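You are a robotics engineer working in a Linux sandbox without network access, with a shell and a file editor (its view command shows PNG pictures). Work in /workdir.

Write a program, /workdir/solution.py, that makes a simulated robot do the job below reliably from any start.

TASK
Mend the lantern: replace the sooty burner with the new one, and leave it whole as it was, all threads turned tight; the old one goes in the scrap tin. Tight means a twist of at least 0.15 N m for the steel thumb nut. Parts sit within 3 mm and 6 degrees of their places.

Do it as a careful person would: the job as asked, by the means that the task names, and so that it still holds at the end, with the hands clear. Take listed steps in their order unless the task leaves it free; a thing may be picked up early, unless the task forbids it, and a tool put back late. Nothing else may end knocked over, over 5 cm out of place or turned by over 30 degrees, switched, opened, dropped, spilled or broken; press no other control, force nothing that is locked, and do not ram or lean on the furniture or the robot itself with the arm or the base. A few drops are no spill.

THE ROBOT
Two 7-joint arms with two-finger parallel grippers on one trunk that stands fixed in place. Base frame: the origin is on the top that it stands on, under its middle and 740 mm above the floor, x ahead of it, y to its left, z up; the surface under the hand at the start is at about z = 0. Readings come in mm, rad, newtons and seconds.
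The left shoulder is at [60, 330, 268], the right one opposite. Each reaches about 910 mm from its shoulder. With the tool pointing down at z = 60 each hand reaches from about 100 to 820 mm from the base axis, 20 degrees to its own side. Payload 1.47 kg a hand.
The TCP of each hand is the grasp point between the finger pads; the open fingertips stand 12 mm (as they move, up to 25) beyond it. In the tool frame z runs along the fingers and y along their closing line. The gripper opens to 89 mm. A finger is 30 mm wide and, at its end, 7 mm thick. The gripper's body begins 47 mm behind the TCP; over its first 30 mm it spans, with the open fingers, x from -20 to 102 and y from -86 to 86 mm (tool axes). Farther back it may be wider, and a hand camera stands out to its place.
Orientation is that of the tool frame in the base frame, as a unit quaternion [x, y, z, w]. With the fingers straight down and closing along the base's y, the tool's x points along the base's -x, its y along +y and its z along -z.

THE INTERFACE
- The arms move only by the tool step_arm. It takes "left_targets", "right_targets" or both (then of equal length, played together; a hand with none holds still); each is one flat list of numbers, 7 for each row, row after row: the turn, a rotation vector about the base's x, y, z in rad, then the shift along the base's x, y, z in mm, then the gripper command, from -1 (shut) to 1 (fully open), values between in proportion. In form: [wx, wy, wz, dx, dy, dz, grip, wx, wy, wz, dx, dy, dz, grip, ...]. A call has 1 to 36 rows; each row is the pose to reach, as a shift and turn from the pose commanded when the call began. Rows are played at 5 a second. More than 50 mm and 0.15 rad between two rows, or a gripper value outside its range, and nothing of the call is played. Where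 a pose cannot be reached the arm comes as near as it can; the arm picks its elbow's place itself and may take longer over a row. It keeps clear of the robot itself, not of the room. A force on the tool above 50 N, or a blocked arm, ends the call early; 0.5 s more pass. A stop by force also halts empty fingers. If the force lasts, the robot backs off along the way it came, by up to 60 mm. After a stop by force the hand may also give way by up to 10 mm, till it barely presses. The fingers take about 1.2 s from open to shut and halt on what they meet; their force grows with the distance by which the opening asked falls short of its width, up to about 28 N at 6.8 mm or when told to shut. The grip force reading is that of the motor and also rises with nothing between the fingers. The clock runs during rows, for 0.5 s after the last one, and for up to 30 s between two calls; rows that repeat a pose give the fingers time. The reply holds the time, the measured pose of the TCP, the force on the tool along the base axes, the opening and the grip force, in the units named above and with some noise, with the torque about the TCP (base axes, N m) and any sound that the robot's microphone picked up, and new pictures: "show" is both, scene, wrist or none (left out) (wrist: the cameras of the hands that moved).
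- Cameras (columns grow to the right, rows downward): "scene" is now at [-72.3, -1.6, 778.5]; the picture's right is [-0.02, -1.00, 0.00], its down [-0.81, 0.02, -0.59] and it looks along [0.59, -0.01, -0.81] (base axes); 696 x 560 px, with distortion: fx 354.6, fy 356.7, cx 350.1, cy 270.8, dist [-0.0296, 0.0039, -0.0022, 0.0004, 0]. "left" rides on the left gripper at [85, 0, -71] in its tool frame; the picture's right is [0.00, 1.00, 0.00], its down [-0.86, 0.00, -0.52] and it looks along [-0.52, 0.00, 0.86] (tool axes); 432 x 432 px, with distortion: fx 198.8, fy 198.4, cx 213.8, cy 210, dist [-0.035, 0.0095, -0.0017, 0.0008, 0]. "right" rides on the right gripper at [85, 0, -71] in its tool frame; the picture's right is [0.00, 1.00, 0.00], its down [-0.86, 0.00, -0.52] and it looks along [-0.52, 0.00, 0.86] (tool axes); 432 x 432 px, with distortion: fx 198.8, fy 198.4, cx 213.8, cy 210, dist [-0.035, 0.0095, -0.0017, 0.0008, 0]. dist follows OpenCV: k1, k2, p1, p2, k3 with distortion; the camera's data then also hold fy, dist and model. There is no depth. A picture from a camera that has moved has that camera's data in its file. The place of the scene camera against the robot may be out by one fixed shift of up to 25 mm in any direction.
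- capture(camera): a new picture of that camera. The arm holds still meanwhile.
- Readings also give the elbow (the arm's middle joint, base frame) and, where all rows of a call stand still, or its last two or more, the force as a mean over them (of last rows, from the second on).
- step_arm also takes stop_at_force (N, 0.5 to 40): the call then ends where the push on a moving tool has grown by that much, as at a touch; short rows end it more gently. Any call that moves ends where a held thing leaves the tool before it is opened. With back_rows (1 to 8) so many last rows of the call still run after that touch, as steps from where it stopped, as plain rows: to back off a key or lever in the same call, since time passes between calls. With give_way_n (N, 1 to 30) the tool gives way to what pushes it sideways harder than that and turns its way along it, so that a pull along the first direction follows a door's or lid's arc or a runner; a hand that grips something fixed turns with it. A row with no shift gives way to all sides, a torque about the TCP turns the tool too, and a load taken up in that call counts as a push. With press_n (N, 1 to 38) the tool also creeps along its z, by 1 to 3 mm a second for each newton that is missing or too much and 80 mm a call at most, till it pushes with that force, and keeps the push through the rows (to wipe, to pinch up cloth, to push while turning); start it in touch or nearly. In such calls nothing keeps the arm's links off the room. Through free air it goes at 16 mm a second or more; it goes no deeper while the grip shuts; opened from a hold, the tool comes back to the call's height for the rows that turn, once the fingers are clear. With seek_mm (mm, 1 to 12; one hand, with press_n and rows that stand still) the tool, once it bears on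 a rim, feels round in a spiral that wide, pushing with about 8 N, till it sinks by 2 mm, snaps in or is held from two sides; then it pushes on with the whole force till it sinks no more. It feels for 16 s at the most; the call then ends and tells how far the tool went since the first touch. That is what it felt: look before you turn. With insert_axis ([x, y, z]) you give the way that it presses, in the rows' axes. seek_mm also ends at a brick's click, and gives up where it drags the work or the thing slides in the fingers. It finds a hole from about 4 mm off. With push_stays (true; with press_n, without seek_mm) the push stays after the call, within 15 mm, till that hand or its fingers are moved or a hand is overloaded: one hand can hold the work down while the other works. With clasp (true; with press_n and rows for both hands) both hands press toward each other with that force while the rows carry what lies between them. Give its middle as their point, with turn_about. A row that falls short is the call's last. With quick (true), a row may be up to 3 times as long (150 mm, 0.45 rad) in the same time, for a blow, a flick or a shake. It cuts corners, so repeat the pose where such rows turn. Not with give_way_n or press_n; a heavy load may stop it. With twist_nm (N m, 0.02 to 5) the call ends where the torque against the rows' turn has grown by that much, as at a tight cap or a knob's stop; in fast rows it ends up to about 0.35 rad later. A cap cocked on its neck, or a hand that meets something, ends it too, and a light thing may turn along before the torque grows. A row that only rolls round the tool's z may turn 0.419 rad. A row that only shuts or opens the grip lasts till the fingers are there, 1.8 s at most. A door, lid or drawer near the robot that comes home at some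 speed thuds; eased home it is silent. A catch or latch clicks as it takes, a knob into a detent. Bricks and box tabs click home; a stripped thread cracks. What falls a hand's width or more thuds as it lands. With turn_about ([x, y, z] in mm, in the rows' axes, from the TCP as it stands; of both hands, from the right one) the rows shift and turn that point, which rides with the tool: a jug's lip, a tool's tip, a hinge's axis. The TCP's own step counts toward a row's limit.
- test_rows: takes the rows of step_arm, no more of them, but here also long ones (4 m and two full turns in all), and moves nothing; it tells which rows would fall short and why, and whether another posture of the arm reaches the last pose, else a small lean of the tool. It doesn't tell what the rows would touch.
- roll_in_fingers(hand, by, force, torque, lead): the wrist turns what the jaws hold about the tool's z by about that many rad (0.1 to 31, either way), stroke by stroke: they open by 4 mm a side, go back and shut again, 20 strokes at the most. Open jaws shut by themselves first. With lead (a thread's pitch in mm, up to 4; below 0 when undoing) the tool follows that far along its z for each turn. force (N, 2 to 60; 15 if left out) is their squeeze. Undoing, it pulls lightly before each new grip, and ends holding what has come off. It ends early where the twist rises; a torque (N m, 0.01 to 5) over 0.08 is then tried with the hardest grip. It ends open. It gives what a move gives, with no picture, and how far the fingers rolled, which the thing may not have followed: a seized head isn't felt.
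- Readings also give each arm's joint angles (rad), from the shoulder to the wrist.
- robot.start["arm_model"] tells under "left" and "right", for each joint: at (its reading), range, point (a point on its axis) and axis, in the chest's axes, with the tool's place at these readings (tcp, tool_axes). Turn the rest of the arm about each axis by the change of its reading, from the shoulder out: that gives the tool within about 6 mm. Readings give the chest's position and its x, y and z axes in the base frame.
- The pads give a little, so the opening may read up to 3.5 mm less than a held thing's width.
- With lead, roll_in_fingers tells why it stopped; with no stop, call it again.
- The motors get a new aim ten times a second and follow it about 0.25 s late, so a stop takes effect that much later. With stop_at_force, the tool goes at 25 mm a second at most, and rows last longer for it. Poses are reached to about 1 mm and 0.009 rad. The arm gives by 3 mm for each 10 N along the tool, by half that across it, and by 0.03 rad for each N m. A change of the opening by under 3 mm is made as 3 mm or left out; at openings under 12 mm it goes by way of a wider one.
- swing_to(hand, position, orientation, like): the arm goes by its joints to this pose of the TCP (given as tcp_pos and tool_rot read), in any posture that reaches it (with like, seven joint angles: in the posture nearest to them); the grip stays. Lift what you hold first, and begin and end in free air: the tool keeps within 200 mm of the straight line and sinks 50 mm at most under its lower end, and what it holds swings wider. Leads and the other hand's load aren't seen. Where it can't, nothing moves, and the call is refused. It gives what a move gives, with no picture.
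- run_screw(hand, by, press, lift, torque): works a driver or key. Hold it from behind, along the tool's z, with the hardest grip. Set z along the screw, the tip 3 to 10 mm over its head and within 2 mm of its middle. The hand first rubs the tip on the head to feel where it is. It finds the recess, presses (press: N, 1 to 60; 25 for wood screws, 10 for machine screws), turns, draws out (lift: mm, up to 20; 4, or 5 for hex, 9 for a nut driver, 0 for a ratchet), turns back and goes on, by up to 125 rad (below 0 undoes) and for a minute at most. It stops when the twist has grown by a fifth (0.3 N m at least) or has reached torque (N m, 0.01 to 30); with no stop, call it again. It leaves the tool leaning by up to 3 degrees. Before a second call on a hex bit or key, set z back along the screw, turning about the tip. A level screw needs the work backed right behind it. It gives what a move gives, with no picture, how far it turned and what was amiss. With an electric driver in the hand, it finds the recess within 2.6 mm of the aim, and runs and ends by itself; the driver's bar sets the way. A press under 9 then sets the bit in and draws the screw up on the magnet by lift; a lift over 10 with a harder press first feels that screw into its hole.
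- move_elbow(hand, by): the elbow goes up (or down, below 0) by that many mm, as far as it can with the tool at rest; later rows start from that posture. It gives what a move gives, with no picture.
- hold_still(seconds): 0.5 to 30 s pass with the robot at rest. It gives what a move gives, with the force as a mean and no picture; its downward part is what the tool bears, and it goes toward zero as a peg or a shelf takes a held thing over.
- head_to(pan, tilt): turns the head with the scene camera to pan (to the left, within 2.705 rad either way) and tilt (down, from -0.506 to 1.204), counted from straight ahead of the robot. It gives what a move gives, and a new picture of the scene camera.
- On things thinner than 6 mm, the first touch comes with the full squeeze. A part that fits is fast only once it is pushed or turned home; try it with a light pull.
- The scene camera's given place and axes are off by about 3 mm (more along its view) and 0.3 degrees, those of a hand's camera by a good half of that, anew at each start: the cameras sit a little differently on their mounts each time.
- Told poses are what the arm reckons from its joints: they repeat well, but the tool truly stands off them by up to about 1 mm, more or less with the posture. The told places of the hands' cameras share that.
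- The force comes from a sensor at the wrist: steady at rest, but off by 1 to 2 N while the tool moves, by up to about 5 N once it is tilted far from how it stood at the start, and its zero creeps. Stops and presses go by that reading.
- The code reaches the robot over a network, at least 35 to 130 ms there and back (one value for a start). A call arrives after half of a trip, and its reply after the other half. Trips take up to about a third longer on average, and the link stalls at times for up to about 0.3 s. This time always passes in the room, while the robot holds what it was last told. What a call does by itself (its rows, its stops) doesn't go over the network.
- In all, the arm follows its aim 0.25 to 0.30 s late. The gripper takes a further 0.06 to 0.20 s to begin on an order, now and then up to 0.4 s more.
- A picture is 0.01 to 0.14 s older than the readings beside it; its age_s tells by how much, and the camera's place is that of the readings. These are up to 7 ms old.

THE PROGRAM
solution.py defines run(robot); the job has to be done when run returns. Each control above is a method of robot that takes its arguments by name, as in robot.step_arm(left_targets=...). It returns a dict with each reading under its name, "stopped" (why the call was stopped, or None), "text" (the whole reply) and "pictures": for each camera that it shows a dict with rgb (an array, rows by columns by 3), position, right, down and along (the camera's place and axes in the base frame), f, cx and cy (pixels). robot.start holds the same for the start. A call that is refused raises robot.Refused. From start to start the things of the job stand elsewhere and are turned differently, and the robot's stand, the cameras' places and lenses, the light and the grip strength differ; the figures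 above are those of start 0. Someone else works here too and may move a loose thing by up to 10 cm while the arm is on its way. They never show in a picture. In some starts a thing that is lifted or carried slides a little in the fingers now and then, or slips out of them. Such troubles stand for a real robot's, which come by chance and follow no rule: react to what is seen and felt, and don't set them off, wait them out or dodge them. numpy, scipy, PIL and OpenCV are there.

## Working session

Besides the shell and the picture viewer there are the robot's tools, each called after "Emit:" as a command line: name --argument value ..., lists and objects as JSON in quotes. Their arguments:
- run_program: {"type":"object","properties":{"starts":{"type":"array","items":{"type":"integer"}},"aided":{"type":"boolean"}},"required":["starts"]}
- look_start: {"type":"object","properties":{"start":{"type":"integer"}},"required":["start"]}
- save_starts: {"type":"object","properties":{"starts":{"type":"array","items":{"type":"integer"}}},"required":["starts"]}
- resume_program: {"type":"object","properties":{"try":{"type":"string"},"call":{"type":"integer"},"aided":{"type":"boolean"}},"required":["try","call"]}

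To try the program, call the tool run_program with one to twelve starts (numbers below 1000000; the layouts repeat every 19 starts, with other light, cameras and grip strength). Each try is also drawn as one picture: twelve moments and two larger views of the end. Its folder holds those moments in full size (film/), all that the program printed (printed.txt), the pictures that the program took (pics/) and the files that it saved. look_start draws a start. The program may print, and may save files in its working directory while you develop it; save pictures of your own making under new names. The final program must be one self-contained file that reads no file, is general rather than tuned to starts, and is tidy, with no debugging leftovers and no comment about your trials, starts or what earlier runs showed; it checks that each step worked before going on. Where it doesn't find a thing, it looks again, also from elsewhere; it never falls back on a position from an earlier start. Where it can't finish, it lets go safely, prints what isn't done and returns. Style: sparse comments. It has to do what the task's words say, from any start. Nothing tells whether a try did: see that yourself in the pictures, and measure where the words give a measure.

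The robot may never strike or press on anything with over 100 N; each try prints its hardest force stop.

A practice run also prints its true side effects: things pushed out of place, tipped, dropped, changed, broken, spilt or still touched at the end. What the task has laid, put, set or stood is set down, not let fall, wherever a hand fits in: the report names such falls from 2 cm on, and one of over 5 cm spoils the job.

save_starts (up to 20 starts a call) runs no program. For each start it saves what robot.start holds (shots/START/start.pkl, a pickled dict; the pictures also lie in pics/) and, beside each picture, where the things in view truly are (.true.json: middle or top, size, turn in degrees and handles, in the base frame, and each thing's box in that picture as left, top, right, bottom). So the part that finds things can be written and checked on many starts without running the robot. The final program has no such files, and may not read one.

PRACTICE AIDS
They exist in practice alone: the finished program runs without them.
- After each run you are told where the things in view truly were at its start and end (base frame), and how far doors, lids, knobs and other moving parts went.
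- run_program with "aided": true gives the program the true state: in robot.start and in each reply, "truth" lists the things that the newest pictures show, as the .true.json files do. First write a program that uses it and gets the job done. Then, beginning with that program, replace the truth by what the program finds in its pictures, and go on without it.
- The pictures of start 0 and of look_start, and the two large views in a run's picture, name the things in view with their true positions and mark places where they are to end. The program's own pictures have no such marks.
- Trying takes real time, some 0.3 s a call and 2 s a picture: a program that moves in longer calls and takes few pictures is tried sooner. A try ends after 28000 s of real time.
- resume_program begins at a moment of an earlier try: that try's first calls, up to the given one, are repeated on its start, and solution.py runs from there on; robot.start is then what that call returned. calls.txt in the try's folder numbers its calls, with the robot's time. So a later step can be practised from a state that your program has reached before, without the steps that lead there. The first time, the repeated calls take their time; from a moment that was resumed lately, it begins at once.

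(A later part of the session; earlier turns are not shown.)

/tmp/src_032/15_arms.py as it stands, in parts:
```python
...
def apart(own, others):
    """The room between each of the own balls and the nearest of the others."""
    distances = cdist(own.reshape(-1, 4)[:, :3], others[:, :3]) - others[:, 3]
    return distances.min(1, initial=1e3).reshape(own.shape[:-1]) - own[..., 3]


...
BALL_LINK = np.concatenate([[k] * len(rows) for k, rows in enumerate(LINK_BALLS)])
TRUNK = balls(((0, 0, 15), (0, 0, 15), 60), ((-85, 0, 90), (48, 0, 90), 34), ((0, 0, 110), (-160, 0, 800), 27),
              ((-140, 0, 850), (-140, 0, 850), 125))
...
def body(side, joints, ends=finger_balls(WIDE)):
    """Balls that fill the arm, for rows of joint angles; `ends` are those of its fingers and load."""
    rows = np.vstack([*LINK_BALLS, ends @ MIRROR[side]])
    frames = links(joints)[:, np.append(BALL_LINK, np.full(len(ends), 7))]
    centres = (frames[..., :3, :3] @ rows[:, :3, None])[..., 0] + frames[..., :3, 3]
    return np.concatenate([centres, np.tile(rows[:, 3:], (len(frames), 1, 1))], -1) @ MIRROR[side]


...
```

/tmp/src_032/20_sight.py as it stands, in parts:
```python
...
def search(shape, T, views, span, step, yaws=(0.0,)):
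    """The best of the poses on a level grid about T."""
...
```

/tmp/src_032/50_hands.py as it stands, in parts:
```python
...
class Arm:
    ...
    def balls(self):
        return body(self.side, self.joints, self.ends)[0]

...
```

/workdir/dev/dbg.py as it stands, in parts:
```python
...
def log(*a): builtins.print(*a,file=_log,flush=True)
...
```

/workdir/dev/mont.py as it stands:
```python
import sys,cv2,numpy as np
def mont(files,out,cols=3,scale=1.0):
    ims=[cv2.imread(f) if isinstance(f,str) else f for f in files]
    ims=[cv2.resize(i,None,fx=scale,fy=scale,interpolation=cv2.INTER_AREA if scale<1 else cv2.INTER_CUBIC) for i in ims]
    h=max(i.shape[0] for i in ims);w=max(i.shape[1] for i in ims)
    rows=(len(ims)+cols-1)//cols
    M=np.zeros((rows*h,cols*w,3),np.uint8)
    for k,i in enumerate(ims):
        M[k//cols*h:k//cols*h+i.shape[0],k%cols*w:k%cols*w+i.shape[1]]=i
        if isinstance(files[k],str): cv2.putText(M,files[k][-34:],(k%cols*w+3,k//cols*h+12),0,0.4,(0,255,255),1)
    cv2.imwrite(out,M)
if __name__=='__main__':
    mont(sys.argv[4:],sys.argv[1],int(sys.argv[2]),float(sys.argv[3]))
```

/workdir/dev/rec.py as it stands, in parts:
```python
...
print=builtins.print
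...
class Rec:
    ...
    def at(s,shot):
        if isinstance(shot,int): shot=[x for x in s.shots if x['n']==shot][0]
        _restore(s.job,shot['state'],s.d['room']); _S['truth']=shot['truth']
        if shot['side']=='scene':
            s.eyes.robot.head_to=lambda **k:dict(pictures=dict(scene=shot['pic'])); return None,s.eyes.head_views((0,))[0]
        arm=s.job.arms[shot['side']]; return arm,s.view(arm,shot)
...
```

```bash
cd /workdir/runs/; grep -h "CONFIRM lantern\|STEP\|WRENCH" 032_start251/log.txt | cut -c1-130; echo; grep "STEP\|PRINT\|leant" 032_start254/log.txt; grep -c swing 032_start254/log.txt; grep -h "leant\|REFUSED\|>>" 032_*/log.txt | cut -c1-100 | sed 's/[0-9.-]\+/N/g' | sort | uniq -c | sort -rn | head
```

```text
STEP find the lantern, the new burner and the scrap tin call 0 t 0 cpu 1
STEP bring the lantern within easy reach call 25 t 45.9 cpu 12
STEP take off the first thumb nut call 25 t 45.9 cpu 15
  CONFIRM lantern  (171.0 116.0 0.0 y-90.6 t0.0) q0.88[-0.3, -0.1, -0.0] err(1.0 -0.0 0.0 y-1) truetilt 0
  CONFIRM lantern  (171.1 116.1 -0.0 y-90.2 t0.0) q0.81[0.2, 0.1, -0.0] err(1.1 0.1 -0.0 y-0) truetilt 0
  WRENCH first thumb nut 1 0.11
  CONFIRM lantern  (170.8 116.4 -0.0 y-89.2 t0.0) q0.89[-0.3, 0.3, -0.0] err(0.8 0.4 -0.0 y1) truetilt 0
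STEP take off the second thumb nut call 118 t 230.5 cpu 17
  CONFIRM lantern  (170.8 115.3 -0.0 y-89.0 t0.0) q0.98[-0.0, 0.4, 0.0] err(0.8 0.3 -0.0 y0) truetilt 0
  WRENCH second thumb nut 1 0.11
  CONFIRM lantern  (171.4 115.1 -0.0 y-88.7 t0.0) q0.93[0.6, 1.3, -0.0] err(0.4 0.1 -0.0 y0) truetilt 0
STEP take off the hood call 203 t 399.4 cpu 22
  CONFIRM lantern  (172.1 114.7 0.0 y-89.0 t0.0) q0.91[0.7, -0.4, 0.0] err(1.1 -0.3 0.0 y0) truetilt 0
STEP take off the globe call 224 t 428.4 cpu 24
  CONFIRM lantern  (171.9 115.0 0.0 y-89.1 t0.0) q0.88[-0.2, 0.3, 0.0] err(0.9 0.0 0.0 y-0) truetilt 0
STEP put the sooty burner in the scrap tin call 245 t 457.7 cpu 25
  CONFIRM lantern  (172.1 115.0 0.0 y-88.8 t0.0) q0.89[0.2, -0.0, -0.0] err(1.1 -0.0 0.0 y0) truetilt 0
STEP fit the new burner call 267 t 493.6 cpu 26
  CONFIRM lantern  (171.6 114.8 0.0 y-89.0 t0.0) q0.88[-0.5, -0.2, -0.0] err(0.6 -0.2 0.0 y-0) truetilt 0
  CONFIRM lantern  (172.0 115.5 0.0 y-88.4 t0.0) q0.80[0.4, 0.7, 0.0] err(1.0 0.5 0.0 y1) truetilt 0
  CONFIRM lantern  (171.7 114.9 0.0 y-89.1 t0.0) q0.86[-0.3, 0.9, 0.0] err(0.7 -0.1 0.0 y-0) truetilt 0
STEP fit the globe call 291 t 531.5 cpu 28
  CONFIRM lantern  (171.7 115.7 0.0 y-88.9 t0.0) q0.86[-0.0, 0.8, 0.0] err(0.7 0.7 0.0 y0) truetilt 0
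  CONFIRM lantern  (172.0 115.3 0.0 y-88.9 t0.0) q0.82[0.3, -0.3, 0.0] err(1.0 0.3 0.0 y0) truetilt 0
  CONFIRM lantern  (171.8 114.8 0.0 y-89.0 t0.0) q0.88[-0.2, -0.5, 0.0] err(0.8 -0.2 0.0 y0) truetilt 0
STEP fit the hood call 314 t 559.5 cpu 29
  CONFIRM lantern  (171.9 114.9 0.0 y-88.6 t0.0) q0.86[0.0, 0.1, 0.0] err(0.9 -0.1 0.0 y0) truetilt 0
  CONFIRM lantern  (171.8 115.4 0.0 y-88.7 t0.0) q0.88[-0.0, -1.0, 0.0] err(0.8 0.4 0.0 y0) truetilt 0
  CONFIRM lantern  (172.1 115.1 0.0 y-89.0 t0.0) q0.93[0.2, -0.3, 0.0] err(1.1 0.1 0.0 y-0) truetilt 0
STEP fit the first thumb nut call 338 t 592.4 cpu 30
  CONFIRM lantern  (171.8 115.3 0.0 y-88.6 t0.0) q0.90[-0.3, 0.3, 0.0] err(0.8 0.3 0.0 y0) truetilt 0
  CONFIRM lantern  (172.0 115.3 0.0 y-88.5 t0.0) q0.89[0.2, -0.0, -0.0] err(1.0 0.3 0.0 y0) truetilt 0
  CONFIRM lantern  (171.9 115.3 0.0 y-88.3 t0.0) q0.87[-0.2, -0.1, -0.0] err(0.9 0.3 0.0 y1) truetilt 0
  CONFIRM lantern  (171.9 115.5 0.0 y-88.4 t0.0) q0.88[0.0, 0.2, -0.0] err(0.9 0.5 0.0 y1) truetilt 0
  WRENCH first thumb nut -1 0.2
  CONFIRM lantern  (181.2 114.6 0.0 y-97.3 t0.0) q0.85[1.8, -0.8, 0.0] err(1.2 0.6 0.0 y2) truetilt 0
STEP fit the second thumb nut call 431 t 772.6 cpu 31
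  CONFIRM lantern  (180.8 114.5 0.0 y-99.3 t0.0) q0.91[-0.4, -0.2, 0.0] err(0.8 0.5 0.0 y-0) truetilt 0
  CONFIRM lantern  (180.9 114.5 0.0 y-99.5 t0.0) q0.93[0.1, 0.0, -0.0] err(0.9 0.5 0.0 y-0) truetilt 0
  CONFIRM lantern  (180.8 114.5 0.0 y-99.4 t0.0) q0.92[-0.1, -0.0, 0.0] err(0.8 0.5 0.0 y-0) truetilt 0
  CONFIRM lantern  (181.0 114.6 0.0 y-99.5 t0.0) q0.92[0.2, 0.1, -0.0] err(1.0 0.6 0.0 y-0) truetilt 0
  WRENCH second thumb nut -1 0.23
  CONFIRM lantern  (179.0 115.2 0.0 y-102.2 t0.0) q0.92[-0.5, 0.6, 0.0] err(0.0 0.2 0.0 y-0) truetilt 0
STEP stand the lantern where it stood call 523 t 953.1 cpu 34
STEP move the hands clear call 523 t 953.1 cpu 34

STEP find the lantern, the new burner and the scrap tin call 0 t 0 cpu 1
STEP bring the lantern within easy reach call 23 t 43.9 cpu 9
STEP take off the first thumb nut call 41 t 78.2 cpu 14
STEP take off the second thumb nut call 139 t 318.0 cpu 60
STEP take off the hood call 224 t 496.7 cpu 70
STEP take off the globe call 249 t 545.0 cpu 82
STEP put the sooty burner in the scrap tin call 270 t 579.5 cpu 85
STEP fit the new burner call 292 t 616.7 cpu 87
STEP fit the globe call 315 t 654.5 cpu 90
STEP fit the hood call 338 t 686.8 cpu 91
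STEP fit the first thumb nut call 361 t 720.0 cpu 94
STEP fit the second thumb nut call 521 t 990.9 cpu 102
STEP stand the lantern where it stood call 605 t 1172.4 cpu 110
STEP move the hands clear call 623 t 1200.2 cpu 111
PRINT The lantern is mended.
64
     28 N swing_to {'like': [N, N, N, N, N, N, N], 'position': [N, N, N]
      4 N swing_to {'like': [N, N, N, N, N, N, N], 'position': [N, N, N]} R
      1    >> heard: thud
```

```bash
cd /workdir/runs; cat > ../dev/L.sh <<'E'
#!/bin/bash
# L.sh run from to [pattern to drop]
awk -v a=$2 -v b=$3 '$1==a{f=1} $1==b{exit} f' /workdir/runs/$1/log.txt | grep -v "${4:-^ZZZ}" | sed 's/osition=[^>]*>//; s/ \[[^]]*,[^]]*,[^]]*,[^]]*,[^]]*,[^]]*,[^]]*\] *$//; s/step_ //; s/targets=/n/' | cut -c1-${W:-170}
E
chmod +x ../dev/L.sh; ../dev/L.sh 032_start259 222 241 "step_\|capture"; grep -h REFUSED 032_*/log.txt | sed 's/.*REFUSED//' | cut -c1-200| sort | uniq -c; grep -c REFUSED 032_*/log.txt | grep -v ":0"; echo; ../dev/L.sh 032_start251 412 431
```

```text
222 427.5 swing l like=[0.99, -0.04, 0.0, 1.97, 0.0, 1.21, -1.34]  [316.0, -56.8, 267.5] y-133.7 F [-0.5, 0.6, 0.5] T -0.01 w 32.4
223 428.4 swing l like=[1.05, -0.14, 0.0, 2.08, 0.0, 1.2, -1.34]  [274.5, -48.1, 267.9] y-137.2 F [-0.8, 0.7, 0.7] T -0.01 w 32.4
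  CONFIRM lantern  (273.9 -48.9 0.0 y-137.7 t0.0) q0.94[-0.5, -0.9, -0.0] err(0.9 -0.9 0.0 y0) truetilt 0
  CONFIRM hood seated (273.8 -48.4 144.0 y-137.6 t0.0) q0.89[-0.1, 0.4, -0.0] err(0.8 -0.4 0.0 y0) truetilt 0
233 swing_to {'like': [1.2, 0.54, 0.0, 1.65, 0.0, 0.95, -1.2], 'position': [275.0, -225.0, 108.0]} REFUSED it found no way there; nothing moved
234 swing_to {'like': [1.2, 0.54, 0.0, 1.65, 0.0, 0.95, -1.2], 'position': [275.0, -225.0, 108.0]} REFUSED it found no way there; nothing moved
235 swing_to {'like': [1.2, 0.54, 0.0, 1.65, 0.0, 0.95, -1.2], 'position': [275.0, -225.0, 108.0]} REFUSED it found no way there; nothing moved
236 swing_to {'like': [1.2, 0.54, 0.0, 1.65, 0.0, 0.95, -1.2], 'position': [275.0, -225.0, 108.0]} REFUSED it found no way there; nothing moved
PRINT While trying to take off the hood: there is no free way for the left arm
237 swing_to {'like': [1.2, 0.54, 0.0, 1.65, 0.0, 0.94, -1.2], 'position': [276.04, -225.35, 107.61]} REFUSED it found no way there; nothing moved
238 swing_to {'like': [1.2, 0.54, 0.0, 1.65, 0.0, 0.94, -1.2], 'position': [276.04, -225.35, 107.61]} REFUSED it found no way there; nothing moved
239 swing_to {'like': [1.2, 0.54, 0.0, 1.65, 0.0, 0.94, -1.2], 'position': [276.04, -225.35, 107.61]} REFUSED it found no way there; nothing moved
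240 swing_to {'like': [1.2, 0.54, 0.0, 1.65, 0.0, 0.94, -1.2], 'position': [276.04, -225.35, 107.61]} REFUSED it found no way there; nothing moved
PRINT While trying to take off the hood: there is no free way for the left arm
     32  it found no way there; nothing moved
032_start259/log.txt:32

412 749.4 l n27 wist_nm=0.08 -> [171.5, 63.5, 184.6] y-133.0 F [-0.6, 0.2, -0.1] T 0.05 w 21.8  stopped in row 27 (left hand): the torque grew by the amount asked; the co
413 752.0 l n5 -> [171.9, 63.4, 185.5] y-73.2 F [-0.9, 0.1, 0.2] T 0.03 w 23.8  
414 753.8 l n3 -> [171.7, 63.0, 186.6] y-58.2 F [-0.6, 0.1, 2.7] T 0.03 w 23.8  
415 756.5 l n3 -> [171.6, 63.2, 186.1] y-43.3 F [-1.4, 0.8, 0.4] T -0.02 w 21.8  
416 758.0 l n1 -> [171.6, 63.3, 186.2] y-43.3 F [-0.5, 0.6, 0.3] T -0.01 w 28.5  
417 759.4 hold_ l seconds=0.8 -> [171.6, 63.3, 186.2] y-43.3 F [-0.6, 0.6, 0.1] T 0.0 w 28.5  
418 761.0 l n3 -> [171.5, 63.4, 187.1] y-43.3 F [-0.6, 0.6, 0.2] T -0.01 w 21.8  
419 761.8 l n1 -> [171.5, 63.3, 187.1] y-43.3 F [-0.8, 1.5, 2.7] T 0.0 w 21.8  
420 762.6 l n1 -> [171.5, 63.3, 187.1] y-46.0 F [-1.7, 2.9, 4.8] T 0.12 w 21.8  
421 763.5 l n1 -> [171.6, 63.3, 187.1] y-49.1 F [-1.3, 2.5, 4.9] T 0.16 w 21.8  
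422 764.3 l n1 -> [171.6, 63.2, 187.1] y-52.0 F [-1.9, 2.1, 5.0] T 0.2 w 21.8  
423 765.1 l n1 -> [171.7, 63.0, 187.1] y-54.9 F [-1.3, 2.3, 4.7] T 0.19 w 22.2  
424 765.9 l n1 -> [171.8, 62.7, 187.2] y-58.0 F [-1.1, 1.4, 4.3] T 0.22 w 22.2  
425 766.7 l n1 -> [172.0, 62.3, 187.1] y-60.7 F [-1.3, 2.0, 4.7] T 0.16 w 22.2  
426 767.5 l n1 -> [171.9, 63.2, 187.1] y-64.0 F [-1.1, 3.7, 5.2] T 0.11 w 22.2  
427 768.3 l n1 -> [172.1, 62.9, 187.1] y-66.6 F [-1.3, 2.2, 4.7] T 0.18 w 22.2  
  WRENCH first thumb nut -1 0.2
428 769.8 l n1 -> [172.0, 63.0, 187.0] y-66.7 F [-0.6, 0.5, -0.1] T -0.01 w 31.6  
429 771.0 l n3 -> [171.8, 63.5, 204.8] y-67.2 F [-0.4, 0.1, 0.0] T 0.0 w 31.6  
430 772.6 l n5 -> [171.8, 63.4, 256.4] y-67.2 F [-0.6, 0.4, 0.5] T 0.0 w 31.6  
```

```bash
cd /workdir/runs; ../dev/L.sh 032_start254 361 400; echo ...; ../dev/L.sh 032_start254 400 522 | grep "wist_nm\|CONF\|WRENCH\|GRIP" | awk 'NR%2==0 || !/wist_nm/ || /stopped/'
```

```text
361 capture {'camera': 'left'}
  CONFIRM lantern  (380.8 -156.2 -0.0 y-156.6 t0.0) q0.89[0.3, -0.1, 0.0] err(0.8 -0.2 -0.0 y0) truetilt 0
  CONFIRM hood seated (381.7 -156.3 144.0 y-156.7 t0.0) q0.84[-0.2, 0.0, 0.0] err(0.7 0.7 -0.0 y0) truetilt 0
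STEP fit the first thumb nut call 361 t 720.0 cpu 94
362 723.4 swing l like=[1.02, 0.29, 0.04, 1.56, -0.01, 1.29, 1.4]  [334.6, -157.8, 266.9] y19.6 F [0.0, -0.1, 0.0] T -0.01 w 20.1
363 725.3 swing l like=[1.12, 0.09, 0.0, 2.42, 0.0, 0.63, 2.29]  [240.2, -48.6, 78.1] y66.6 F [0.2, -0.3, 0.1] T 0.0 w 20.1
364 726.1 l n1 -> [241.0, -48.5, 78.1] y66.7 F [0.3, -0.3, 0.2] T 0.0 w 20.1  
365 727.4 l n1 -> [241.0, -48.5, 78.0] y66.7 F [0.3, -0.4, 0.0] T -0.01 w 32.1  
366 capture {'camera': 'left'}
  CONFIRM first thumb nut  (241.2 -48.2 -0.0 y-158.3 t0.0) q0.88[0.2, 0.3, -0.0] err(0.2 0.8 -0.0 y0) truetilt 0
367 728.4 l n1 -> [241.0, -48.5, 78.0] y66.7 F [0.3, -0.2, 0.1] T 0.0 w 32.1  
368 731.1 l n10 t_force=4 -> [241.3, -48.6, 29.8] y66.7 F [0.1, -0.3, 0.3] T 0.0 w 32.1  
369 732.3 l n1 -> [241.2, -48.5, 29.7] y66.7 F [0.1, 0.0, 0.4] T 0.0 w 22.5  
370 734.0 l n5 t_force=4 -> [241.2, -48.2, 39.4] y66.7 F [0.2, -0.4, -0.2] T -0.01 w 22.5  
371 735.0 l n2 -> [240.8, -47.9, 47.6] y66.7 F [0.2, -0.2, -0.7] T -0.02 w 22.5  
372 736.3 l n3 -> [241.2, -48.1, 66.1] y66.7 F [0.3, 0.0, -0.5] T -0.01 w 22.5  
373 738.4 swing r like=[-0.81, -0.93, 0.46, 2.14, 0.38, 1.86, -0.57]  [297.3, -291.2, 399.9] y9.2 F [0.3, 0.1, -0.1] T -0.01 w 88.8
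374 741.0 swing r like=[-0.23, -0.12, 0.45, 1.7, 0.05, 1.56, -0.05]  [484.5, -217.4, 390.1] y14.9 F [0.1, 0.3, 0.0] T -0.01 w 88.8
375 744.3 swing l like=[1.08, 0.29, 0.05, 1.59, -0.02, 1.26, 2.3]  [301.0, -175.4, 257.1] y66.7 F [0.2, -0.3, -0.6] T -0.01 w 22.5
376 745.3 swing l like=[1.08, 0.35, 0.0, 1.51, 0.0, 1.28, 2.27]  [332.9, -177.2, 255.8] y68.1 F [0.2, -0.1, -0.3] T -0.01 w 21.9
377 746.1 l n1 -> [332.7, -177.0, 255.9] y68.2 F [0.3, -0.3, -0.2] T -0.01 w 21.9  
378 capture {'camera': 'left'}
  GRIP first thumb nut (332.7 -177.5 226.2 y-156.8 t0.1) q0.97[-0.7, 0.3, -0.0] q0.98[0.0, 0.4, -0.8] err(0.7 0.5 0.2 y0) truetilt 1
  CONFIRM lantern  (380.5 -155.8 -0.0 y-156.7 t0.0) q0.83[-0.3, 0.4, 0.0] err(0.5 0.2 -0.0 y0) truetilt 0
379 747.2 l n1 -> [333.5, -175.5, 255.4] y68.2 F [0.2, -0.4, -0.3] T -0.01 w 21.9  
380 750.1 l n11 t_force=4 -> [333.9, -175.4, 201.6] y68.2 F [0.4, -0.2, -0.1] T 0.0 w 21.9  
381 capture {'camera': 'left'}
  GRIP first thumb nut (334.0 -175.9 171.9 y-156.8 t0.0) q0.95[-0.0, 0.0, -0.0] q0.96[0.1, 0.0, -0.2] err(1.0 0.1 -0.1 y0) truetilt 1
  CONFIRM lantern  (380.7 -155.6 -0.0 y-156.7 t0.0) q0.85[0.2, 0.2, -0.0] err(0.7 0.4 -0.0 y0) truetilt 0
382 751.2 l n1 -> [334.0, -175.5, 199.6] y68.2 F [0.3, -0.3, 0.0] T 0.0 w 21.9  
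383 753.7 l n18 t_force=2 -> [333.6, -175.9, 195.4] y68.2 F [-0.3, 0.0, -0.7] T 0.0 w 21.9  stopped in row 9 (left hand): the force on the tool changed by as much as was 
384 755.1 l n4 -> [333.8, -175.8, 200.8] y68.2 F [0.4, -0.6, -0.5] T -0.01 w 21.9  
385 capture {'camera': 'left'}
  GRIP first thumb nut (333.8 -176.6 171.1 y-156.8 t0.1) q0.97[-0.2, 0.1, -0.0] q0.97[0.1, 0.2, -0.3] err(0.8 0.4 0.1 y0) truetilt 1
  CONFIRM lantern  (380.7 -155.6 -0.0 y-156.9 t0.0) q0.84[0.1, 0.0, 0.0] err(0.7 0.4 -0.0 y0) truetilt 0
386 756.3 l n1 -> [332.1, -175.0, 200.4] y68.2 F [0.4, -0.4, -0.5] T -0.01 w 21.9  
387 759.0 l n18 t_force=2 -> [333.0, -174.7, 194.9] y68.2 F [0.5, -0.4, -0.6] T 0.0 w 21.9  stopped in row 11 (left hand): the force on the tool changed by as much as was
388 760.5 l n4 -> [332.5, -174.7, 199.9] y68.2 F [0.1, -0.2, -0.6] T 0.0 w 21.9  
389 capture {'camera': 'left'}
  GRIP first thumb nut (332.3 -175.5 170.2 y-156.8 t0.1) q0.97[-0.1, -0.2, -0.0] q0.97[0.1, -0.2, -0.2] err(0.3 -0.5 0.2 y0) truetilt 1
  CONFIRM lantern  (380.2 -155.0 -0.0 y-157.2 t0.0) q0.85[-0.6, 0.6, -0.0] err(0.2 1.0 -0.0 y-0) truetilt 0
390 761.6 l n1 -> [331.3, -175.0, 200.0] y68.1 F [0.4, -0.2, -0.5] T 0.0 w 21.9  
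391 764.1 l n18 t_force=2 -> [331.3, -174.8, 195.4] y68.1 F [0.2, -0.5, -0.3] T -0.01 w 21.9  stopped in row 9 (left hand): the force on the tool changed by as much as wa
392 765.5 l n4 -> [331.5, -174.8, 201.0] y68.1 F [0.3, -0.7, -0.3] T 0.0 w 21.9  
393 capture {'camera': 'left'}
  GRIP first thumb nut (331.8 -175.4 171.3 y-157.0 t0.5) q0.94[0.4, 0.2, 0.0] q0.95[0.1, 0.2, 0.3] err(0.8 0.6 0.3 y0) truetilt 1
  CONFIRM lantern  (380.1 -155.0 -0.0 y-157.4 t0.0) q0.83[-0.1, -0.1, -0.0] err(0.1 1.0 -0.0 y1) truetilt 0
394 766.6 l n1 -> [332.5, -175.4, 200.3] y67.6 F [0.2, -0.6, -0.4] T -0.01 w 21.9  
395 769.1 l n18 t_force=2 -> [332.3, -175.6, 196.0] y67.6 F [-0.1, -0.1, 0.3] T 0.01 w 21.9  stopped in row 9 (left hand): the force on the tool changed by as much as was
396 770.6 l n4 -> [332.2, -175.6, 199.9] y67.6 F [0.5, -0.7, -0.6] T -0.01 w 21.9  
397 capture {'camera': 'left'}
  GRIP first thumb nut (332.3 -176.6 170.2 y-157.5 t0.1) q0.95[-0.4, 0.2, -0.0] q0.97[0.0, 0.3, -0.5] err(0.3 -0.6 0.2 y0) truetilt 1
  CONFIRM lantern  (380.1 -155.2 -0.0 y-157.4 t0.0) q0.86[0.1, -0.2, 0.0] err(0.1 0.8 -0.0 y1) truetilt 0
398 771.9 l n2 -> [330.9, -173.3, 199.6] y67.6 F [0.2, -0.3, -0.6] T -0.01 w 21.9  
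399 774.1 l n18 t_force=2 -> [330.9, -173.5, 196.5] y67.6 F [0.4, -0.5, 0.7] T 0.0 w 21.9  stopped in row 8 (left hand): the force on the tool changed by as much as was a
...
  GRIP first thumb nut (331.2 -174.0 170.5 y-157.5 t0.1) q0.95[0.2, 0.1, -0.0] q0.94[0.1, 0.1, 0.1] err(0.2 0.0 0.5 y0) truetilt 1
  CONFIRM lantern  (380.1 -155.2 -0.0 y-157.2 t0.0) q0.83[-0.1, 0.0, -0.0] err(0.1 0.8 -0.0 y1) truetilt 0
  GRIP first thumb nut (333.6 -174.2 170.8 y-157.5 t0.1) q0.96[0.3, -0.2, 0.0] q0.96[0.1, -0.2, 0.2] err(0.6 -0.2 -0.2 y0) truetilt 1
  CONFIRM lantern  (380.1 -154.8 -0.0 y-157.3 t0.0) q0.87[0.0, 0.4, -0.0] err(0.1 1.2 -0.0 y1) truetilt 0
  GRIP first thumb nut (331.8 -173.2 170.4 y-157.0 t0.4) q0.95[-0.4, -0.0, -0.0] q0.95[0.1, -0.0, -0.5] err(0.8 -0.2 -0.6 y0) truetilt 1
  CONFIRM lantern  (380.0 -155.2 -0.0 y-157.3 t0.0) q0.85[-0.1, -0.4, 0.0] err(-0.0 0.8 -0.0 y1) truetilt 0
  GRIP first thumb nut (334.4 -175.9 170.2 y-157.4 t0.0) q0.97[-0.2, 0.1, -0.0] q0.97[0.1, 0.2, -0.3] err(0.4 0.1 0.2 y0) truetilt 1
  CONFIRM lantern  (380.1 -155.2 -0.0 y-157.4 t0.0) q0.84[0.1, 0.0, 0.0] err(0.1 0.8 -0.0 y1) truetilt 0
  GRIP first thumb nut (331.1 -176.7 170.2 y-157.4 t0.0) q0.96[0.2, -0.0, 0.0] q0.96[0.1, -0.0, 0.0] err(0.1 0.3 0.2 y0) truetilt 1
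  CONFIRM lantern  (380.1 -155.0 -0.0 y-157.4 t0.0) q0.87[-0.0, 0.2, -0.0] err(0.1 1.0 -0.0 y1) truetilt 0
  GRIP first thumb nut (332.4 -173.2 170.7 y-157.4 t0.0) q0.96[-0.1, -0.1, -0.0] q0.96[0.1, -0.1, -0.3] err(0.4 -0.2 -0.3 y0) truetilt 1
  CONFIRM lantern  (380.0 -155.2 -0.0 y-157.4 t0.0) q0.86[-0.0, -0.2, 0.0] err(0.0 0.8 -0.0 y1) truetilt 0
  GRIP first thumb nut (333.6 -176.4 170.5 y-157.3 t0.0) q0.96[0.3, -0.0, -0.0] q0.96[0.1, -0.0, 0.2] err(0.6 -0.4 -0.5 y0) truetilt 1
  CONFIRM lantern  (380.1 -155.1 -0.0 y-157.3 t0.0) q0.85[0.0, 0.1, 0.0] err(0.1 0.9 -0.0 y1) truetilt 0
  GRIP first thumb nut (330.2 -175.4 170.9 y-157.0 t0.0) q0.96[-0.1, 0.1, -0.0] q0.97[0.1, 0.1, -0.2] err(0.2 -0.4 -0.1 y0) truetilt 1
  CONFIRM lantern  (379.9 -155.2 -0.0 y-157.2 t0.0) q0.85[-0.2, -0.1, -0.0] err(-0.1 0.8 -0.0 y1) truetilt 0
  GRIP first thumb nut (333.5 -175.5 170.5 y-157.5 t0.0) q0.97[-0.2, -0.0, -0.0] q0.97[0.1, 0.0, -0.3] err(0.5 -0.5 -0.5 y0) truetilt 1
  CONFIRM lantern  (380.0 -155.3 -0.0 y-157.3 t0.0) q0.87[0.0, -0.1, 0.0] err(-0.0 0.7 -0.0 y1) truetilt 0
  GRIP first thumb nut (330.4 -174.1 170.8 y-156.8 t0.0) q0.95[0.3, -0.0, -0.0] q0.96[0.1, -0.0, 0.2] err(0.4 -0.1 -0.2 y0) truetilt 1
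  CONFIRM lantern  (380.0 -154.9 -0.0 y-157.3 t0.0) q0.86[0.1, 0.4, -0.0] err(0.0 1.1 -0.0 y1) truetilt 0
  GRIP first thumb nut (332.3 -177.6 170.4 y-157.4 t0.0) q0.95[-0.5, 0.2, -0.0] q0.95[0.1, 0.3, -0.6] err(0.3 -0.6 -0.6 y0) truetilt 1
  CONFIRM lantern  (380.2 -155.3 -0.0 y-157.4 t0.0) q0.87[0.2, -0.3, 0.0] err(0.2 0.7 -0.0 y1) truetilt 0
  GRIP first thumb nut (330.1 -176.0 170.8 y-157.3 t0.1) q0.96[0.7, -0.1, -0.0] q0.96[0.1, -0.1, 0.5] err(1.1 0.0 -0.2 y0) truetilt 1
  CONFIRM lantern  (380.2 -155.1 -0.0 y-157.2 t0.0) q0.84[-0.1, 0.2, -0.0] err(0.2 0.9 -0.0 y1) truetilt 0
  GRIP first thumb nut (332.4 -174.3 170.6 y-157.3 t0.1) q0.96[-0.7, -0.0, -0.0] q0.97[0.1, 0.0, -0.8] err(0.4 -0.3 -0.4 y0) truetilt 1
  CONFIRM lantern  (380.1 -155.4 -0.0 y-157.2 t0.0) q0.85[-0.0, -0.2, 0.0] err(0.1 0.6 -0.0 y1) truetilt 0
  GRIP first thumb nut (334.3 -173.1 169.9 y-157.3 t0.0) q0.96[0.1, -0.0, -0.0] q0.95[0.1, 0.0, -0.0] err(0.3 -0.1 -0.1 y0) truetilt 1
  CONFIRM lantern  (380.1 -155.1 -0.0 y-157.3 t0.0) q0.86[-0.0, 0.3, 0.0] err(0.1 0.9 -0.0 y1) truetilt 0
459 849.7 l n4 wist_nm=0.08 -> [331.8, -175.3, 191.4] y-22.3 F [0.0, -1.0, -0.4] T 0.02 w 21.9  
463 858.6 l n4 wist_nm=0.08 -> [331.7, -175.4, 190.8] y-22.4 F [-0.7, -2.4, -0.2] T 0.02 w 21.9  
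467 868.0 l n4 wist_nm=0.08 -> [330.9, -174.7, 190.1] y-22.4 F [-1.1, -2.6, -0.2] T 0.01 w 21.9  
471 877.7 l n4 wist_nm=0.08 -> [331.6, -175.2, 189.4] y-22.1 F [-0.2, -2.7, -0.5] T -0.02 w 21.9  
475 886.6 l n4 wist_nm=0.08 -> [331.8, -175.4, 189.1] y-22.3 F [-0.3, -2.6, -0.3] T 0.01 w 22.5  
479 896.3 l n4 wist_nm=0.08 -> [331.7, -175.3, 188.6] y-22.3 F [-0.8, -2.4, 0.0] T -0.01 w 22.5  
483 905.7 l n4 wist_nm=0.08 -> [331.5, -175.0, 187.6] y-22.3 F [-0.2, -2.2, -0.6] T 0.01 w 21.9  
487 915.0 l n4 wist_nm=0.08 -> [331.4, -175.0, 187.4] y-22.1 F [-1.3, -0.4, 2.0] T -0.03 w 21.9  
491 924.2 l n4 wist_nm=0.08 -> [331.8, -175.0, 185.9] y-22.4 F [0.0, -0.3, -0.2] T 0.02 w 21.9  
495 934.1 l n4 wist_nm=0.08 -> [332.1, -175.4, 186.7] y-22.6 F [-0.5, -0.6, 2.6] T 0.03 w 21.9  
499 947.3 l n27 wist_nm=0.08 -> [331.8, -175.2, 185.6] y-22.3 F [0.2, -2.8, 2.0] T 0.02 w 21.9  
503 965.4 l n27 wist_nm=0.08 -> [331.2, -175.0, 185.0] y-22.1 F [-0.1, 0.0, 1.9] T 0.07 w 21.9  
505 969.2 l n27 wist_nm=0.08 -> [331.6, -174.8, 185.2] y66.8 F [0.1, -0.7, -0.3] T -0.09 w 21.9  stopped in row 2 (left hand): the torque grew by the amount asked; the co
  WRENCH first thumb nut -1 0.25
  CONFIRM lantern  (380.3 -156.0 0.0 y-158.6 t0.0) q0.84[0.2, -0.9, 0.0] err(0.3 1.0 0.0 y0) truetilt 0
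  CONFIRM first thumb nut seated (331.8 -174.8 156.0 y-158.8 t0.0) q0.92[0.8, 0.6, -0.0] err(0.8 0.2 0.0 y0) truetilt 0
```

```bash
cd /workdir/runs; ../dev/L.sh 032_start254 380 461 | grep "t_force=2" | cut -c1-100;  ../dev/L.sh 032_start254 452 460; python - <<'E'
import glob,re
from collections import Counter
C={}
for f in sorted(glob.glob('/workdir/runs/02[79]_*/log.txt')+glob.glob('/workdir/runs/032_*/log.txt')):
    step=None; n={}
    for l in open(f):
        if l.startswith('STEP'): step=l.split(' call')[0][5:]
        elif step and step.startswith('fit') and re.search(r't_force=[23] ',l): n[step]=n.get(step,0)+1
    for k,v in n.items(): C.setdefault(k,[]).append(v)
for k,v in C.items(): print(k,v)
E
cd ../dev; cat > x2.py <<'E'
from rec import *
R=Rec('032_start259'); arm,v=R.at(R.shots[-1]); J=R.job
print(R.shots[-1]['n'],J.arms['right'].joints,arm.joints)
E
python x2.py; grep "swing r" ../runs/032_start259/log.txt | tail -3; ./L.sh 032_start259 226 234
```

```text
383 753.7 l n18 t_force=2 -> [333.6, -175.9, 195.4] y68.2 F [-0.3, 0.0, -0.7] T 0.0 w 21.9  stopped 
387 759.0 l n18 t_force=2 -> [333.0, -174.7, 194.9] y68.2 F [0.5, -0.4, -0.6] T 0.0 w 21.9  stopped 
391 764.1 l n18 t_force=2 -> [331.3, -174.8, 195.4] y68.1 F [0.2, -0.5, -0.3] T -0.01 w 21.9  stoppe
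395 769.1 l n18 t_force=2 -> [332.3, -175.6, 196.0] y67.6 F [-0.1, -0.1, 0.3] T 0.01 w 21.9  stopped
399 774.1 l n18 t_force=2 -> [330.9, -173.5, 196.5] y67.6 F [0.4, -0.5, 0.7] T 0.0 w 21.9  stopped i
403 778.8 l n18 t_force=2 -> [333.5, -173.7, 196.5] y67.6 F [0.0, -0.5, 0.7] T 0.0 w 21.9  stopped i
407 783.3 l n18 t_force=2 -> [331.3, -172.7, 196.4] y68.1 F [0.4, -0.4, 0.7] T 0.0 w 21.9  stopped i
411 788.1 l n18 t_force=2 -> [334.6, -175.2, 196.5] y67.7 F [0.4, -0.6, 0.5] T 0.0 w 21.9  stopped i
415 792.7 l n18 t_force=2 -> [331.2, -176.4, 196.6] y67.6 F [0.2, -0.7, 0.3] T 0.0 w 21.9  stopped i
419 797.7 l n18 t_force=2 -> [332.5, -172.1, 196.6] y67.7 F [0.3, -0.7, 0.4] T -0.01 w 21.9  stopped
423 802.4 l n18 t_force=2 -> [333.4, -175.9, 196.5] y67.7 F [0.3, -0.5, 0.5] T 0.01 w 21.9  stopped 
427 807.1 l n18 t_force=2 -> [330.2, -174.8, 196.5] y68.1 F [0.3, -0.9, 0.3] T 0.0 w 21.9  stopped i
431 812.0 l n18 t_force=2 -> [333.4, -174.7, 196.5] y67.6 F [0.2, -0.4, 0.7] T 0.0 w 21.9  stopped i
435 816.8 l n18 t_force=2 -> [330.2, -173.7, 196.4] y68.2 F [0.2, -0.8, 0.5] T 0.0 w 21.9  stopped i
439 821.6 l n18 t_force=2 -> [332.3, -176.7, 196.5] y67.7 F [0.2, -0.7, 0.3] T 0.0 w 21.9  stopped i
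443 826.4 l n18 t_force=2 -> [329.9, -175.7, 196.6] y67.7 F [0.6, -0.5, 0.2] T 0.0 w 21.9  stopped i
447 831.1 l n18 t_force=2 -> [332.3, -173.3, 196.5] y67.7 F [0.0, -0.7, 0.3] T 0.0 w 21.9  stopped i
451 836.0 l n18 t_force=2 -> [334.3, -172.0, 196.5] y67.7 F [-0.1, -0.8, 0.4] T 0.0 w 21.9  stopped 
455 841.6 l n18 t_force=2 -> [331.3, -174.5, 191.5] y67.6 F [-0.7, -0.3, -0.9] T 0.0 w 21.9  stopped
452 837.2 l n3 -> [334.3, -172.0, 199.6] y67.7 F [0.3, -0.6, -1.3] T 0.0 w 21.9  
453 capture {'camera': 'left'}
  GRIP first thumb nut (334.3 -173.1 169.9 y-157.3 t0.0) q0.96[0.1, -0.0, -0.0] q0.95[0.1, 0.0, -0.0] err(0.3 -0.1 -0.1 y0) truetilt 1
  CONFIRM lantern  (380.1 -155.1 -0.0 y-157.3 t0.0) q0.86[-0.0, 0.3, 0.0] err(0.1 0.9 -0.0 y1) truetilt 0
454 838.5 l n2 -> [331.4, -175.1, 200.6] y67.6 F [0.3, -0.5, -1.0] T 0.0 w 21.9  
455 841.6 l n18 t_force=2 -> [331.3, -174.5, 191.5] y67.6 F [-0.7, -0.3, -0.9] T 0.0 w 21.9  stopped in row 12 (left hand): the force on the tool changed by as much as wa
456 843.5 l n3 -> [331.5, -174.6, 191.7] y67.6 F [-0.7, -1.0, -0.2] T -0.01 w 21.9  
457 845.4 l n4 wist_nm=0.08 -> [331.7, -175.3, 191.5] y-22.4 F [-0.5, -2.7, -0.2] T 0.0 w 21.9  
458 848.2 l n6 -> [331.6, -174.3, 191.5] y67.7 F [-0.2, 0.0, 0.1] T 0.02 w 21.9  
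459 849.7 l n4 wist_nm=0.08 -> [331.8, -175.3, 191.4] y-22.3 F [0.0, -1.0, -0.4] T 0.02 w 21.9  
fit the new burner [1, 1, 1, 1, 1, 2, 1, 1, 1, 2, 2, 1, 1, 1, 1, 2, 1, 1, 1, 1, 1, 1, 1, 2, 1, 1, 1, 1, 1, 1]
fit the globe [1, 1, 1, 1, 1, 1, 1, 1, 1, 1, 1, 1, 1, 1, 1, 1, 1, 1, 1, 15, 7, 1, 1, 1, 1, 1, 1, 1, 1, 1]
fit the hood [1, 1, 1, 1, 1, 1, 1, 2, 1, 2, 1, 1, 1, 1, 1, 1, 1, 1, 1, 1, 1, 1, 1, 1, 1, 1, 1, 1]
fit the first thumb nut [2, 2, 1, 19, 4, 4, 1, 12, 2, 2, 2, 2, 1, 1, 2, 2, 1, 1, 1, 1, 1, 2, 1, 3, 1, 19, 2, 2]
fit the second thumb nut [2, 1, 3, 2, 1, 1, 6, 3, 3, 13, 2, 1, 1, 1, 2, 2, 2, 1, 3, 1, 3, 2, 1, 3, 1, 1, 2, 1]
226 [ 1.55 -0.51  0.02  2.05  0.01  1.59 -0.  ] [ 1.06 -0.14 -0.    2.08  0.    1.2  -1.35]
26 56.5 swing r like=[1.05, -0.04, 0.0, 2.0, 0.0, 1.18, 0.06] osition=[289.98, 73.3, 256.0] -> [289.2, 73.4, 256.2] y56.7 F [-0.1, -0.1, -0.3] T 0.0 w 88.8 [1.302, -0.037, -0.243, 1.998, -0.014, 1.18, 0.073] 
44 81.6 swing r like=[1.57, -0.51, 0.0, 2.05, 0.0, 1.6, 0.0] osition=[60.0, -10.0, 390.0] -> [59.4, -10.2, 390.5] y89.8 F [0.0, -0.3, -0.2] T 0.0 w 61.2 [1.548, -0.513, 0.019, 2.054, 0.007, 1.593, -0.003] 
271 480.8 swing r like=[0.79, -0.11, 0.0, 1.7, 0.0, 1.55, 0.0] osition=[371.13, -18.87, 390.0] -> [372.0, -19.3, 389.7] y44.9 F [-0.3, 0.0, -0.2] T 0.0 w 61.2 [0.789, -0.108, -0.005, 1.696, -0.002, 1.553, 0.0] 
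226 capture {'camera': 'left'}
  CONFIRM lantern  (273.9 -48.9 0.0 y-137.7 t0.0) q0.94[-0.5, -0.9, -0.0] err(0.9 -0.9 0.0 y0) truetilt 0
  CONFIRM hood seated (273.8 -48.4 144.0 y-137.6 t0.0) q0.89[-0.1, 0.4, -0.0] err(0.8 -0.4 0.0 y0) truetilt 0
227 431.5 l n1 -> [275.0, -48.2, 267.7] y-137.5 F [-0.6, 0.4, 0.5] T -0.01 w 20.4  
228 434.5 l n11 t_force=4 -> [274.1, -48.7, 215.4] y-137.5 F [-0.8, 0.6, 0.6] T -0.01 w 20.4  
229 435.9 l n1 -> [274.1, -48.6, 215.4] y-137.5 F [-0.9, 0.8, 0.4] T -0.01 w 4.0  
230 438.7 l n11 t_force=4 -> [274.2, -48.7, 236.1] y-137.5 F [-0.9, 0.3, -0.7] T -0.01 w 4.0  
231 439.6 l n2 -> [274.2, -48.3, 241.8] y-137.5 F [-0.4, 0.6, -0.4] T -0.01 w 4.0  
232 441.0 l n3 -> [274.7, -48.5, 267.8] y-137.5 F [-0.6, 0.5, -0.7] T -0.01 w 4.0  
233 swing_to {'like': [1.2, 0.54, 0.0, 1.65, 0.0, 0.95, -1.2], 'position': [275.0, -225.0, 108.0]} REFUSED it found no way there; nothing moved
```

```bash
cd /workdir/runs; python - <<'E'
import glob,re
for f in sorted(glob.glob('/workdir/runs/02[79]_*/log.txt')+glob.glob('/workdir/runs/032_*/log.txt')):
    step=None; n={}
    for l in open(f):
        if l.startswith('STEP'): step=l.split(' call')[0][5:]
        elif step and step.startswith('fit') and re.search(r't_force=[23] ',l):
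            m=re.search(r'-> \[(.*?)\] .*F \[(.*?)\]',l); p=eval(m[1]); F=eval(m[2]); n.setdefault(step,[]).append((p,F))
    for k,v in n.items():
        if len(v)>3: print(f[14:26],k,' '.join(f'({p[0]-v[-1][0][0]:.1f},{p[1]-v[-1][0][1]:.1f}) {p[2]}/{F[2]};' for p,F in v))
E
cd ../dev; cat > x2.py <<'E'
from rec import *
R=Rec('032_start259'); arm,v=R.at(R.shots[-1]); J=R.job; r=J.arms['right']
L=np.linspace(arm.joints,[1.2, 0.54, 0.0, 1.65, 0.0, 0.95, -1.2],8); B=body('left',L)
a=apart(B,r.balls); print(a.min(1),np.append(BALL_LINK,[8]*30)[a.argmin(1)]); print(apart(B,TRUNK).min(1))
print(apart(r.balls,B[-1]).argmin(),BALL_LINK, B[-1][a[-1].argmin()], r.balls[apart(r.balls,B[-1]).argmin()])
E
python x2.py
```

```text
027_start195 fit the first thumb nut (0.6,1.5) 196.6/0.1; (0.6,1.4) 196.3/-0.1; (-0.1,3.0) 197.2/0.3; (1.6,1.5) 196.5/0.1; (-0.4,1.5) 197.1/0.3; (0.2,3.7) 197.2/0.7; (0.8,0.3) 196.4/0.4; (1.6,2.8) 197.2/0.3; (-0.8,0.1) 197.1/0.4; (-1.5,2.1) 197.0/0.5; (2.9,0.5) 197.2/0.3; (2.5,3.5) 197.2/0.3; (0.7,-0.8) 196.9/0.5; (-1.5,3.9) 197.1/0.4; (2.8,2.0) 197.0/0.4; (0.5,4.5) 196.9/0.4; (-2.2,0.8) 197.1/0.2; (2.1,-0.7) 197.1/0.5; (0.0,0.0) 192.0/1.1;
027_start196 fit the first thumb nut (-0.6,0.7) 196.2/-0.6; (-0.1,1.5) 196.2/-0.4; (-1.9,1.4) 197.2/0.2; (0.0,0.0) 192.1/0.8;
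027_start197 fit the first thumb nut (1.2,0.9) 195.6/-0.6; (0.6,-0.3) 195.7/-0.4; (1.7,-0.4) 196.2/-0.3; (0.0,0.0) 191.8/0.6;
027_start199 fit the second thumb nut (-0.1,-0.5) 196.4/0.6; (-1.5,-1.1) 196.9/0.5; (-1.1,-0.1) 196.9/0.6; (0.7,-1.0) 196.7/0.2; (0.0,-2.4) 196.8/0.6; (0.0,0.0) 191.8/0.7;
027_start200 fit the first thumb nut (1.5,2.3) 197.3/0.0; (0.9,1.4) 196.9/-0.2; (0.5,1.6) 196.8/-0.4; (0.5,3.1) 197.3/-0.2; (1.9,1.1) 197.0/0.6; (0.4,2.9) 197.3/-0.2; (2.6,2.3) 197.3/0.1; (-0.5,1.8) 197.4/-0.2; (1.2,3.2) 197.2/-0.1; (1.3,0.0) 196.6/-0.3; (3.3,0.8) 197.2/0.0; (0.0,0.0) 192.2/0.8;
027_start203 fit the second thumb nut (-0.3,0.0) 199.0/-0.8; (-0.2,0.5) 187.8/-0.3; (107.3,-189.1) 29.9/0.2; (107.0,-188.5) 30.5/0.5; (-0.9,1.0) 197.0/0.6; (-2.1,0.4) 196.9/0.3; (-1.6,2.0) 196.8/0.4; (-1.1,-0.4) 197.5/-0.5; (-3.0,0.5) 197.0/0.4; (-2.3,-0.8) 196.9/0.4; (0.3,1.3) 196.9/0.5; (-2.7,1.6) 196.8/0.6; (0.0,0.0) 190.2/0.0;
029_start246 fit the globe (-1.5,-1.5) 158.9/0.7; (-3.3,-2.8) 159.1/1.0; (-2.1,-4.4) 159.3/1.0; (-4.1,-1.9) 159.2/0.2; (-2.9,-1.0) 159.1/0.8; (1.4,-2.7) 165.8/0.7; (-4.6,-5.6) 166.0/0.8; (-0.1,-5.1) 165.9/0.8; (-1.0,-0.3) 158.9/0.8; (-5.0,-0.6) 165.7/0.6; (-0.5,-6.6) 165.7/0.7; (-6.0,-2.9) 165.8/0.8; (-1.1,-0.2) 158.9/0.7; (-2.7,-6.1) 165.8/1.0; (0.0,0.0) 158.8/0.5;
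032_start230 fit the globe (41.3,-41.8) 91.2/-2.3; (0.3,-0.1) 88.6/-2.3; (0.2,0.1) 89.2/-2.1; (0.0,0.0) 88.5/-2.2; (-0.7,0.3) 89.0/-2.2; (-0.1,-0.2) 89.0/-2.5; (0.0,0.0) 79.4/-2.5;
032_start254 fit the first thumb nut (2.3,-1.4) 195.4/-0.7; (1.7,-0.2) 194.9/-0.6; (0.0,-0.3) 195.4/-0.3; (1.0,-1.1) 196.0/0.3; (-0.4,1.0) 196.5/0.7; (2.2,0.8) 196.5/0.7; (0.0,1.8) 196.4/0.7; (3.3,-0.7) 196.5/0.5; (-0.1,-1.9) 196.6/0.3; (1.2,2.4) 196.6/0.4; (2.1,-1.4) 196.5/0.5; (-1.1,-0.3) 196.5/0.3; (2.1,-0.2) 196.5/0.7; (-1.1,0.8) 196.4/0.5; (1.0,-2.2) 196.5/0.3; (-1.4,-1.2) 196.6/0.2; (1.0,1.2) 196.5/0.3; (3.0,2.5) 196.5/0.4; (0.0,0.0) 191.5/-0.9;
[87.03 79.98 71.37 60.   53.   43.8  35.77 25.82] [6 4 4 4 4 4 4 3]
[210.75 210.75 210.75 210.75 205.05 197.67 190.35 181.04]
44 [0 0 0 0 0 0 0 0 1 2 2 2 2 2 2 2 2 3 3 4 4 4 4 4 4 4 5 5 5 5 6 6 6 6 6 7 7 7 7 7 7 7 7 7 7 7 7] [130.75 148.03 492.57  52.  ] [ 59.21  84.25 472.97  20.  ]
```

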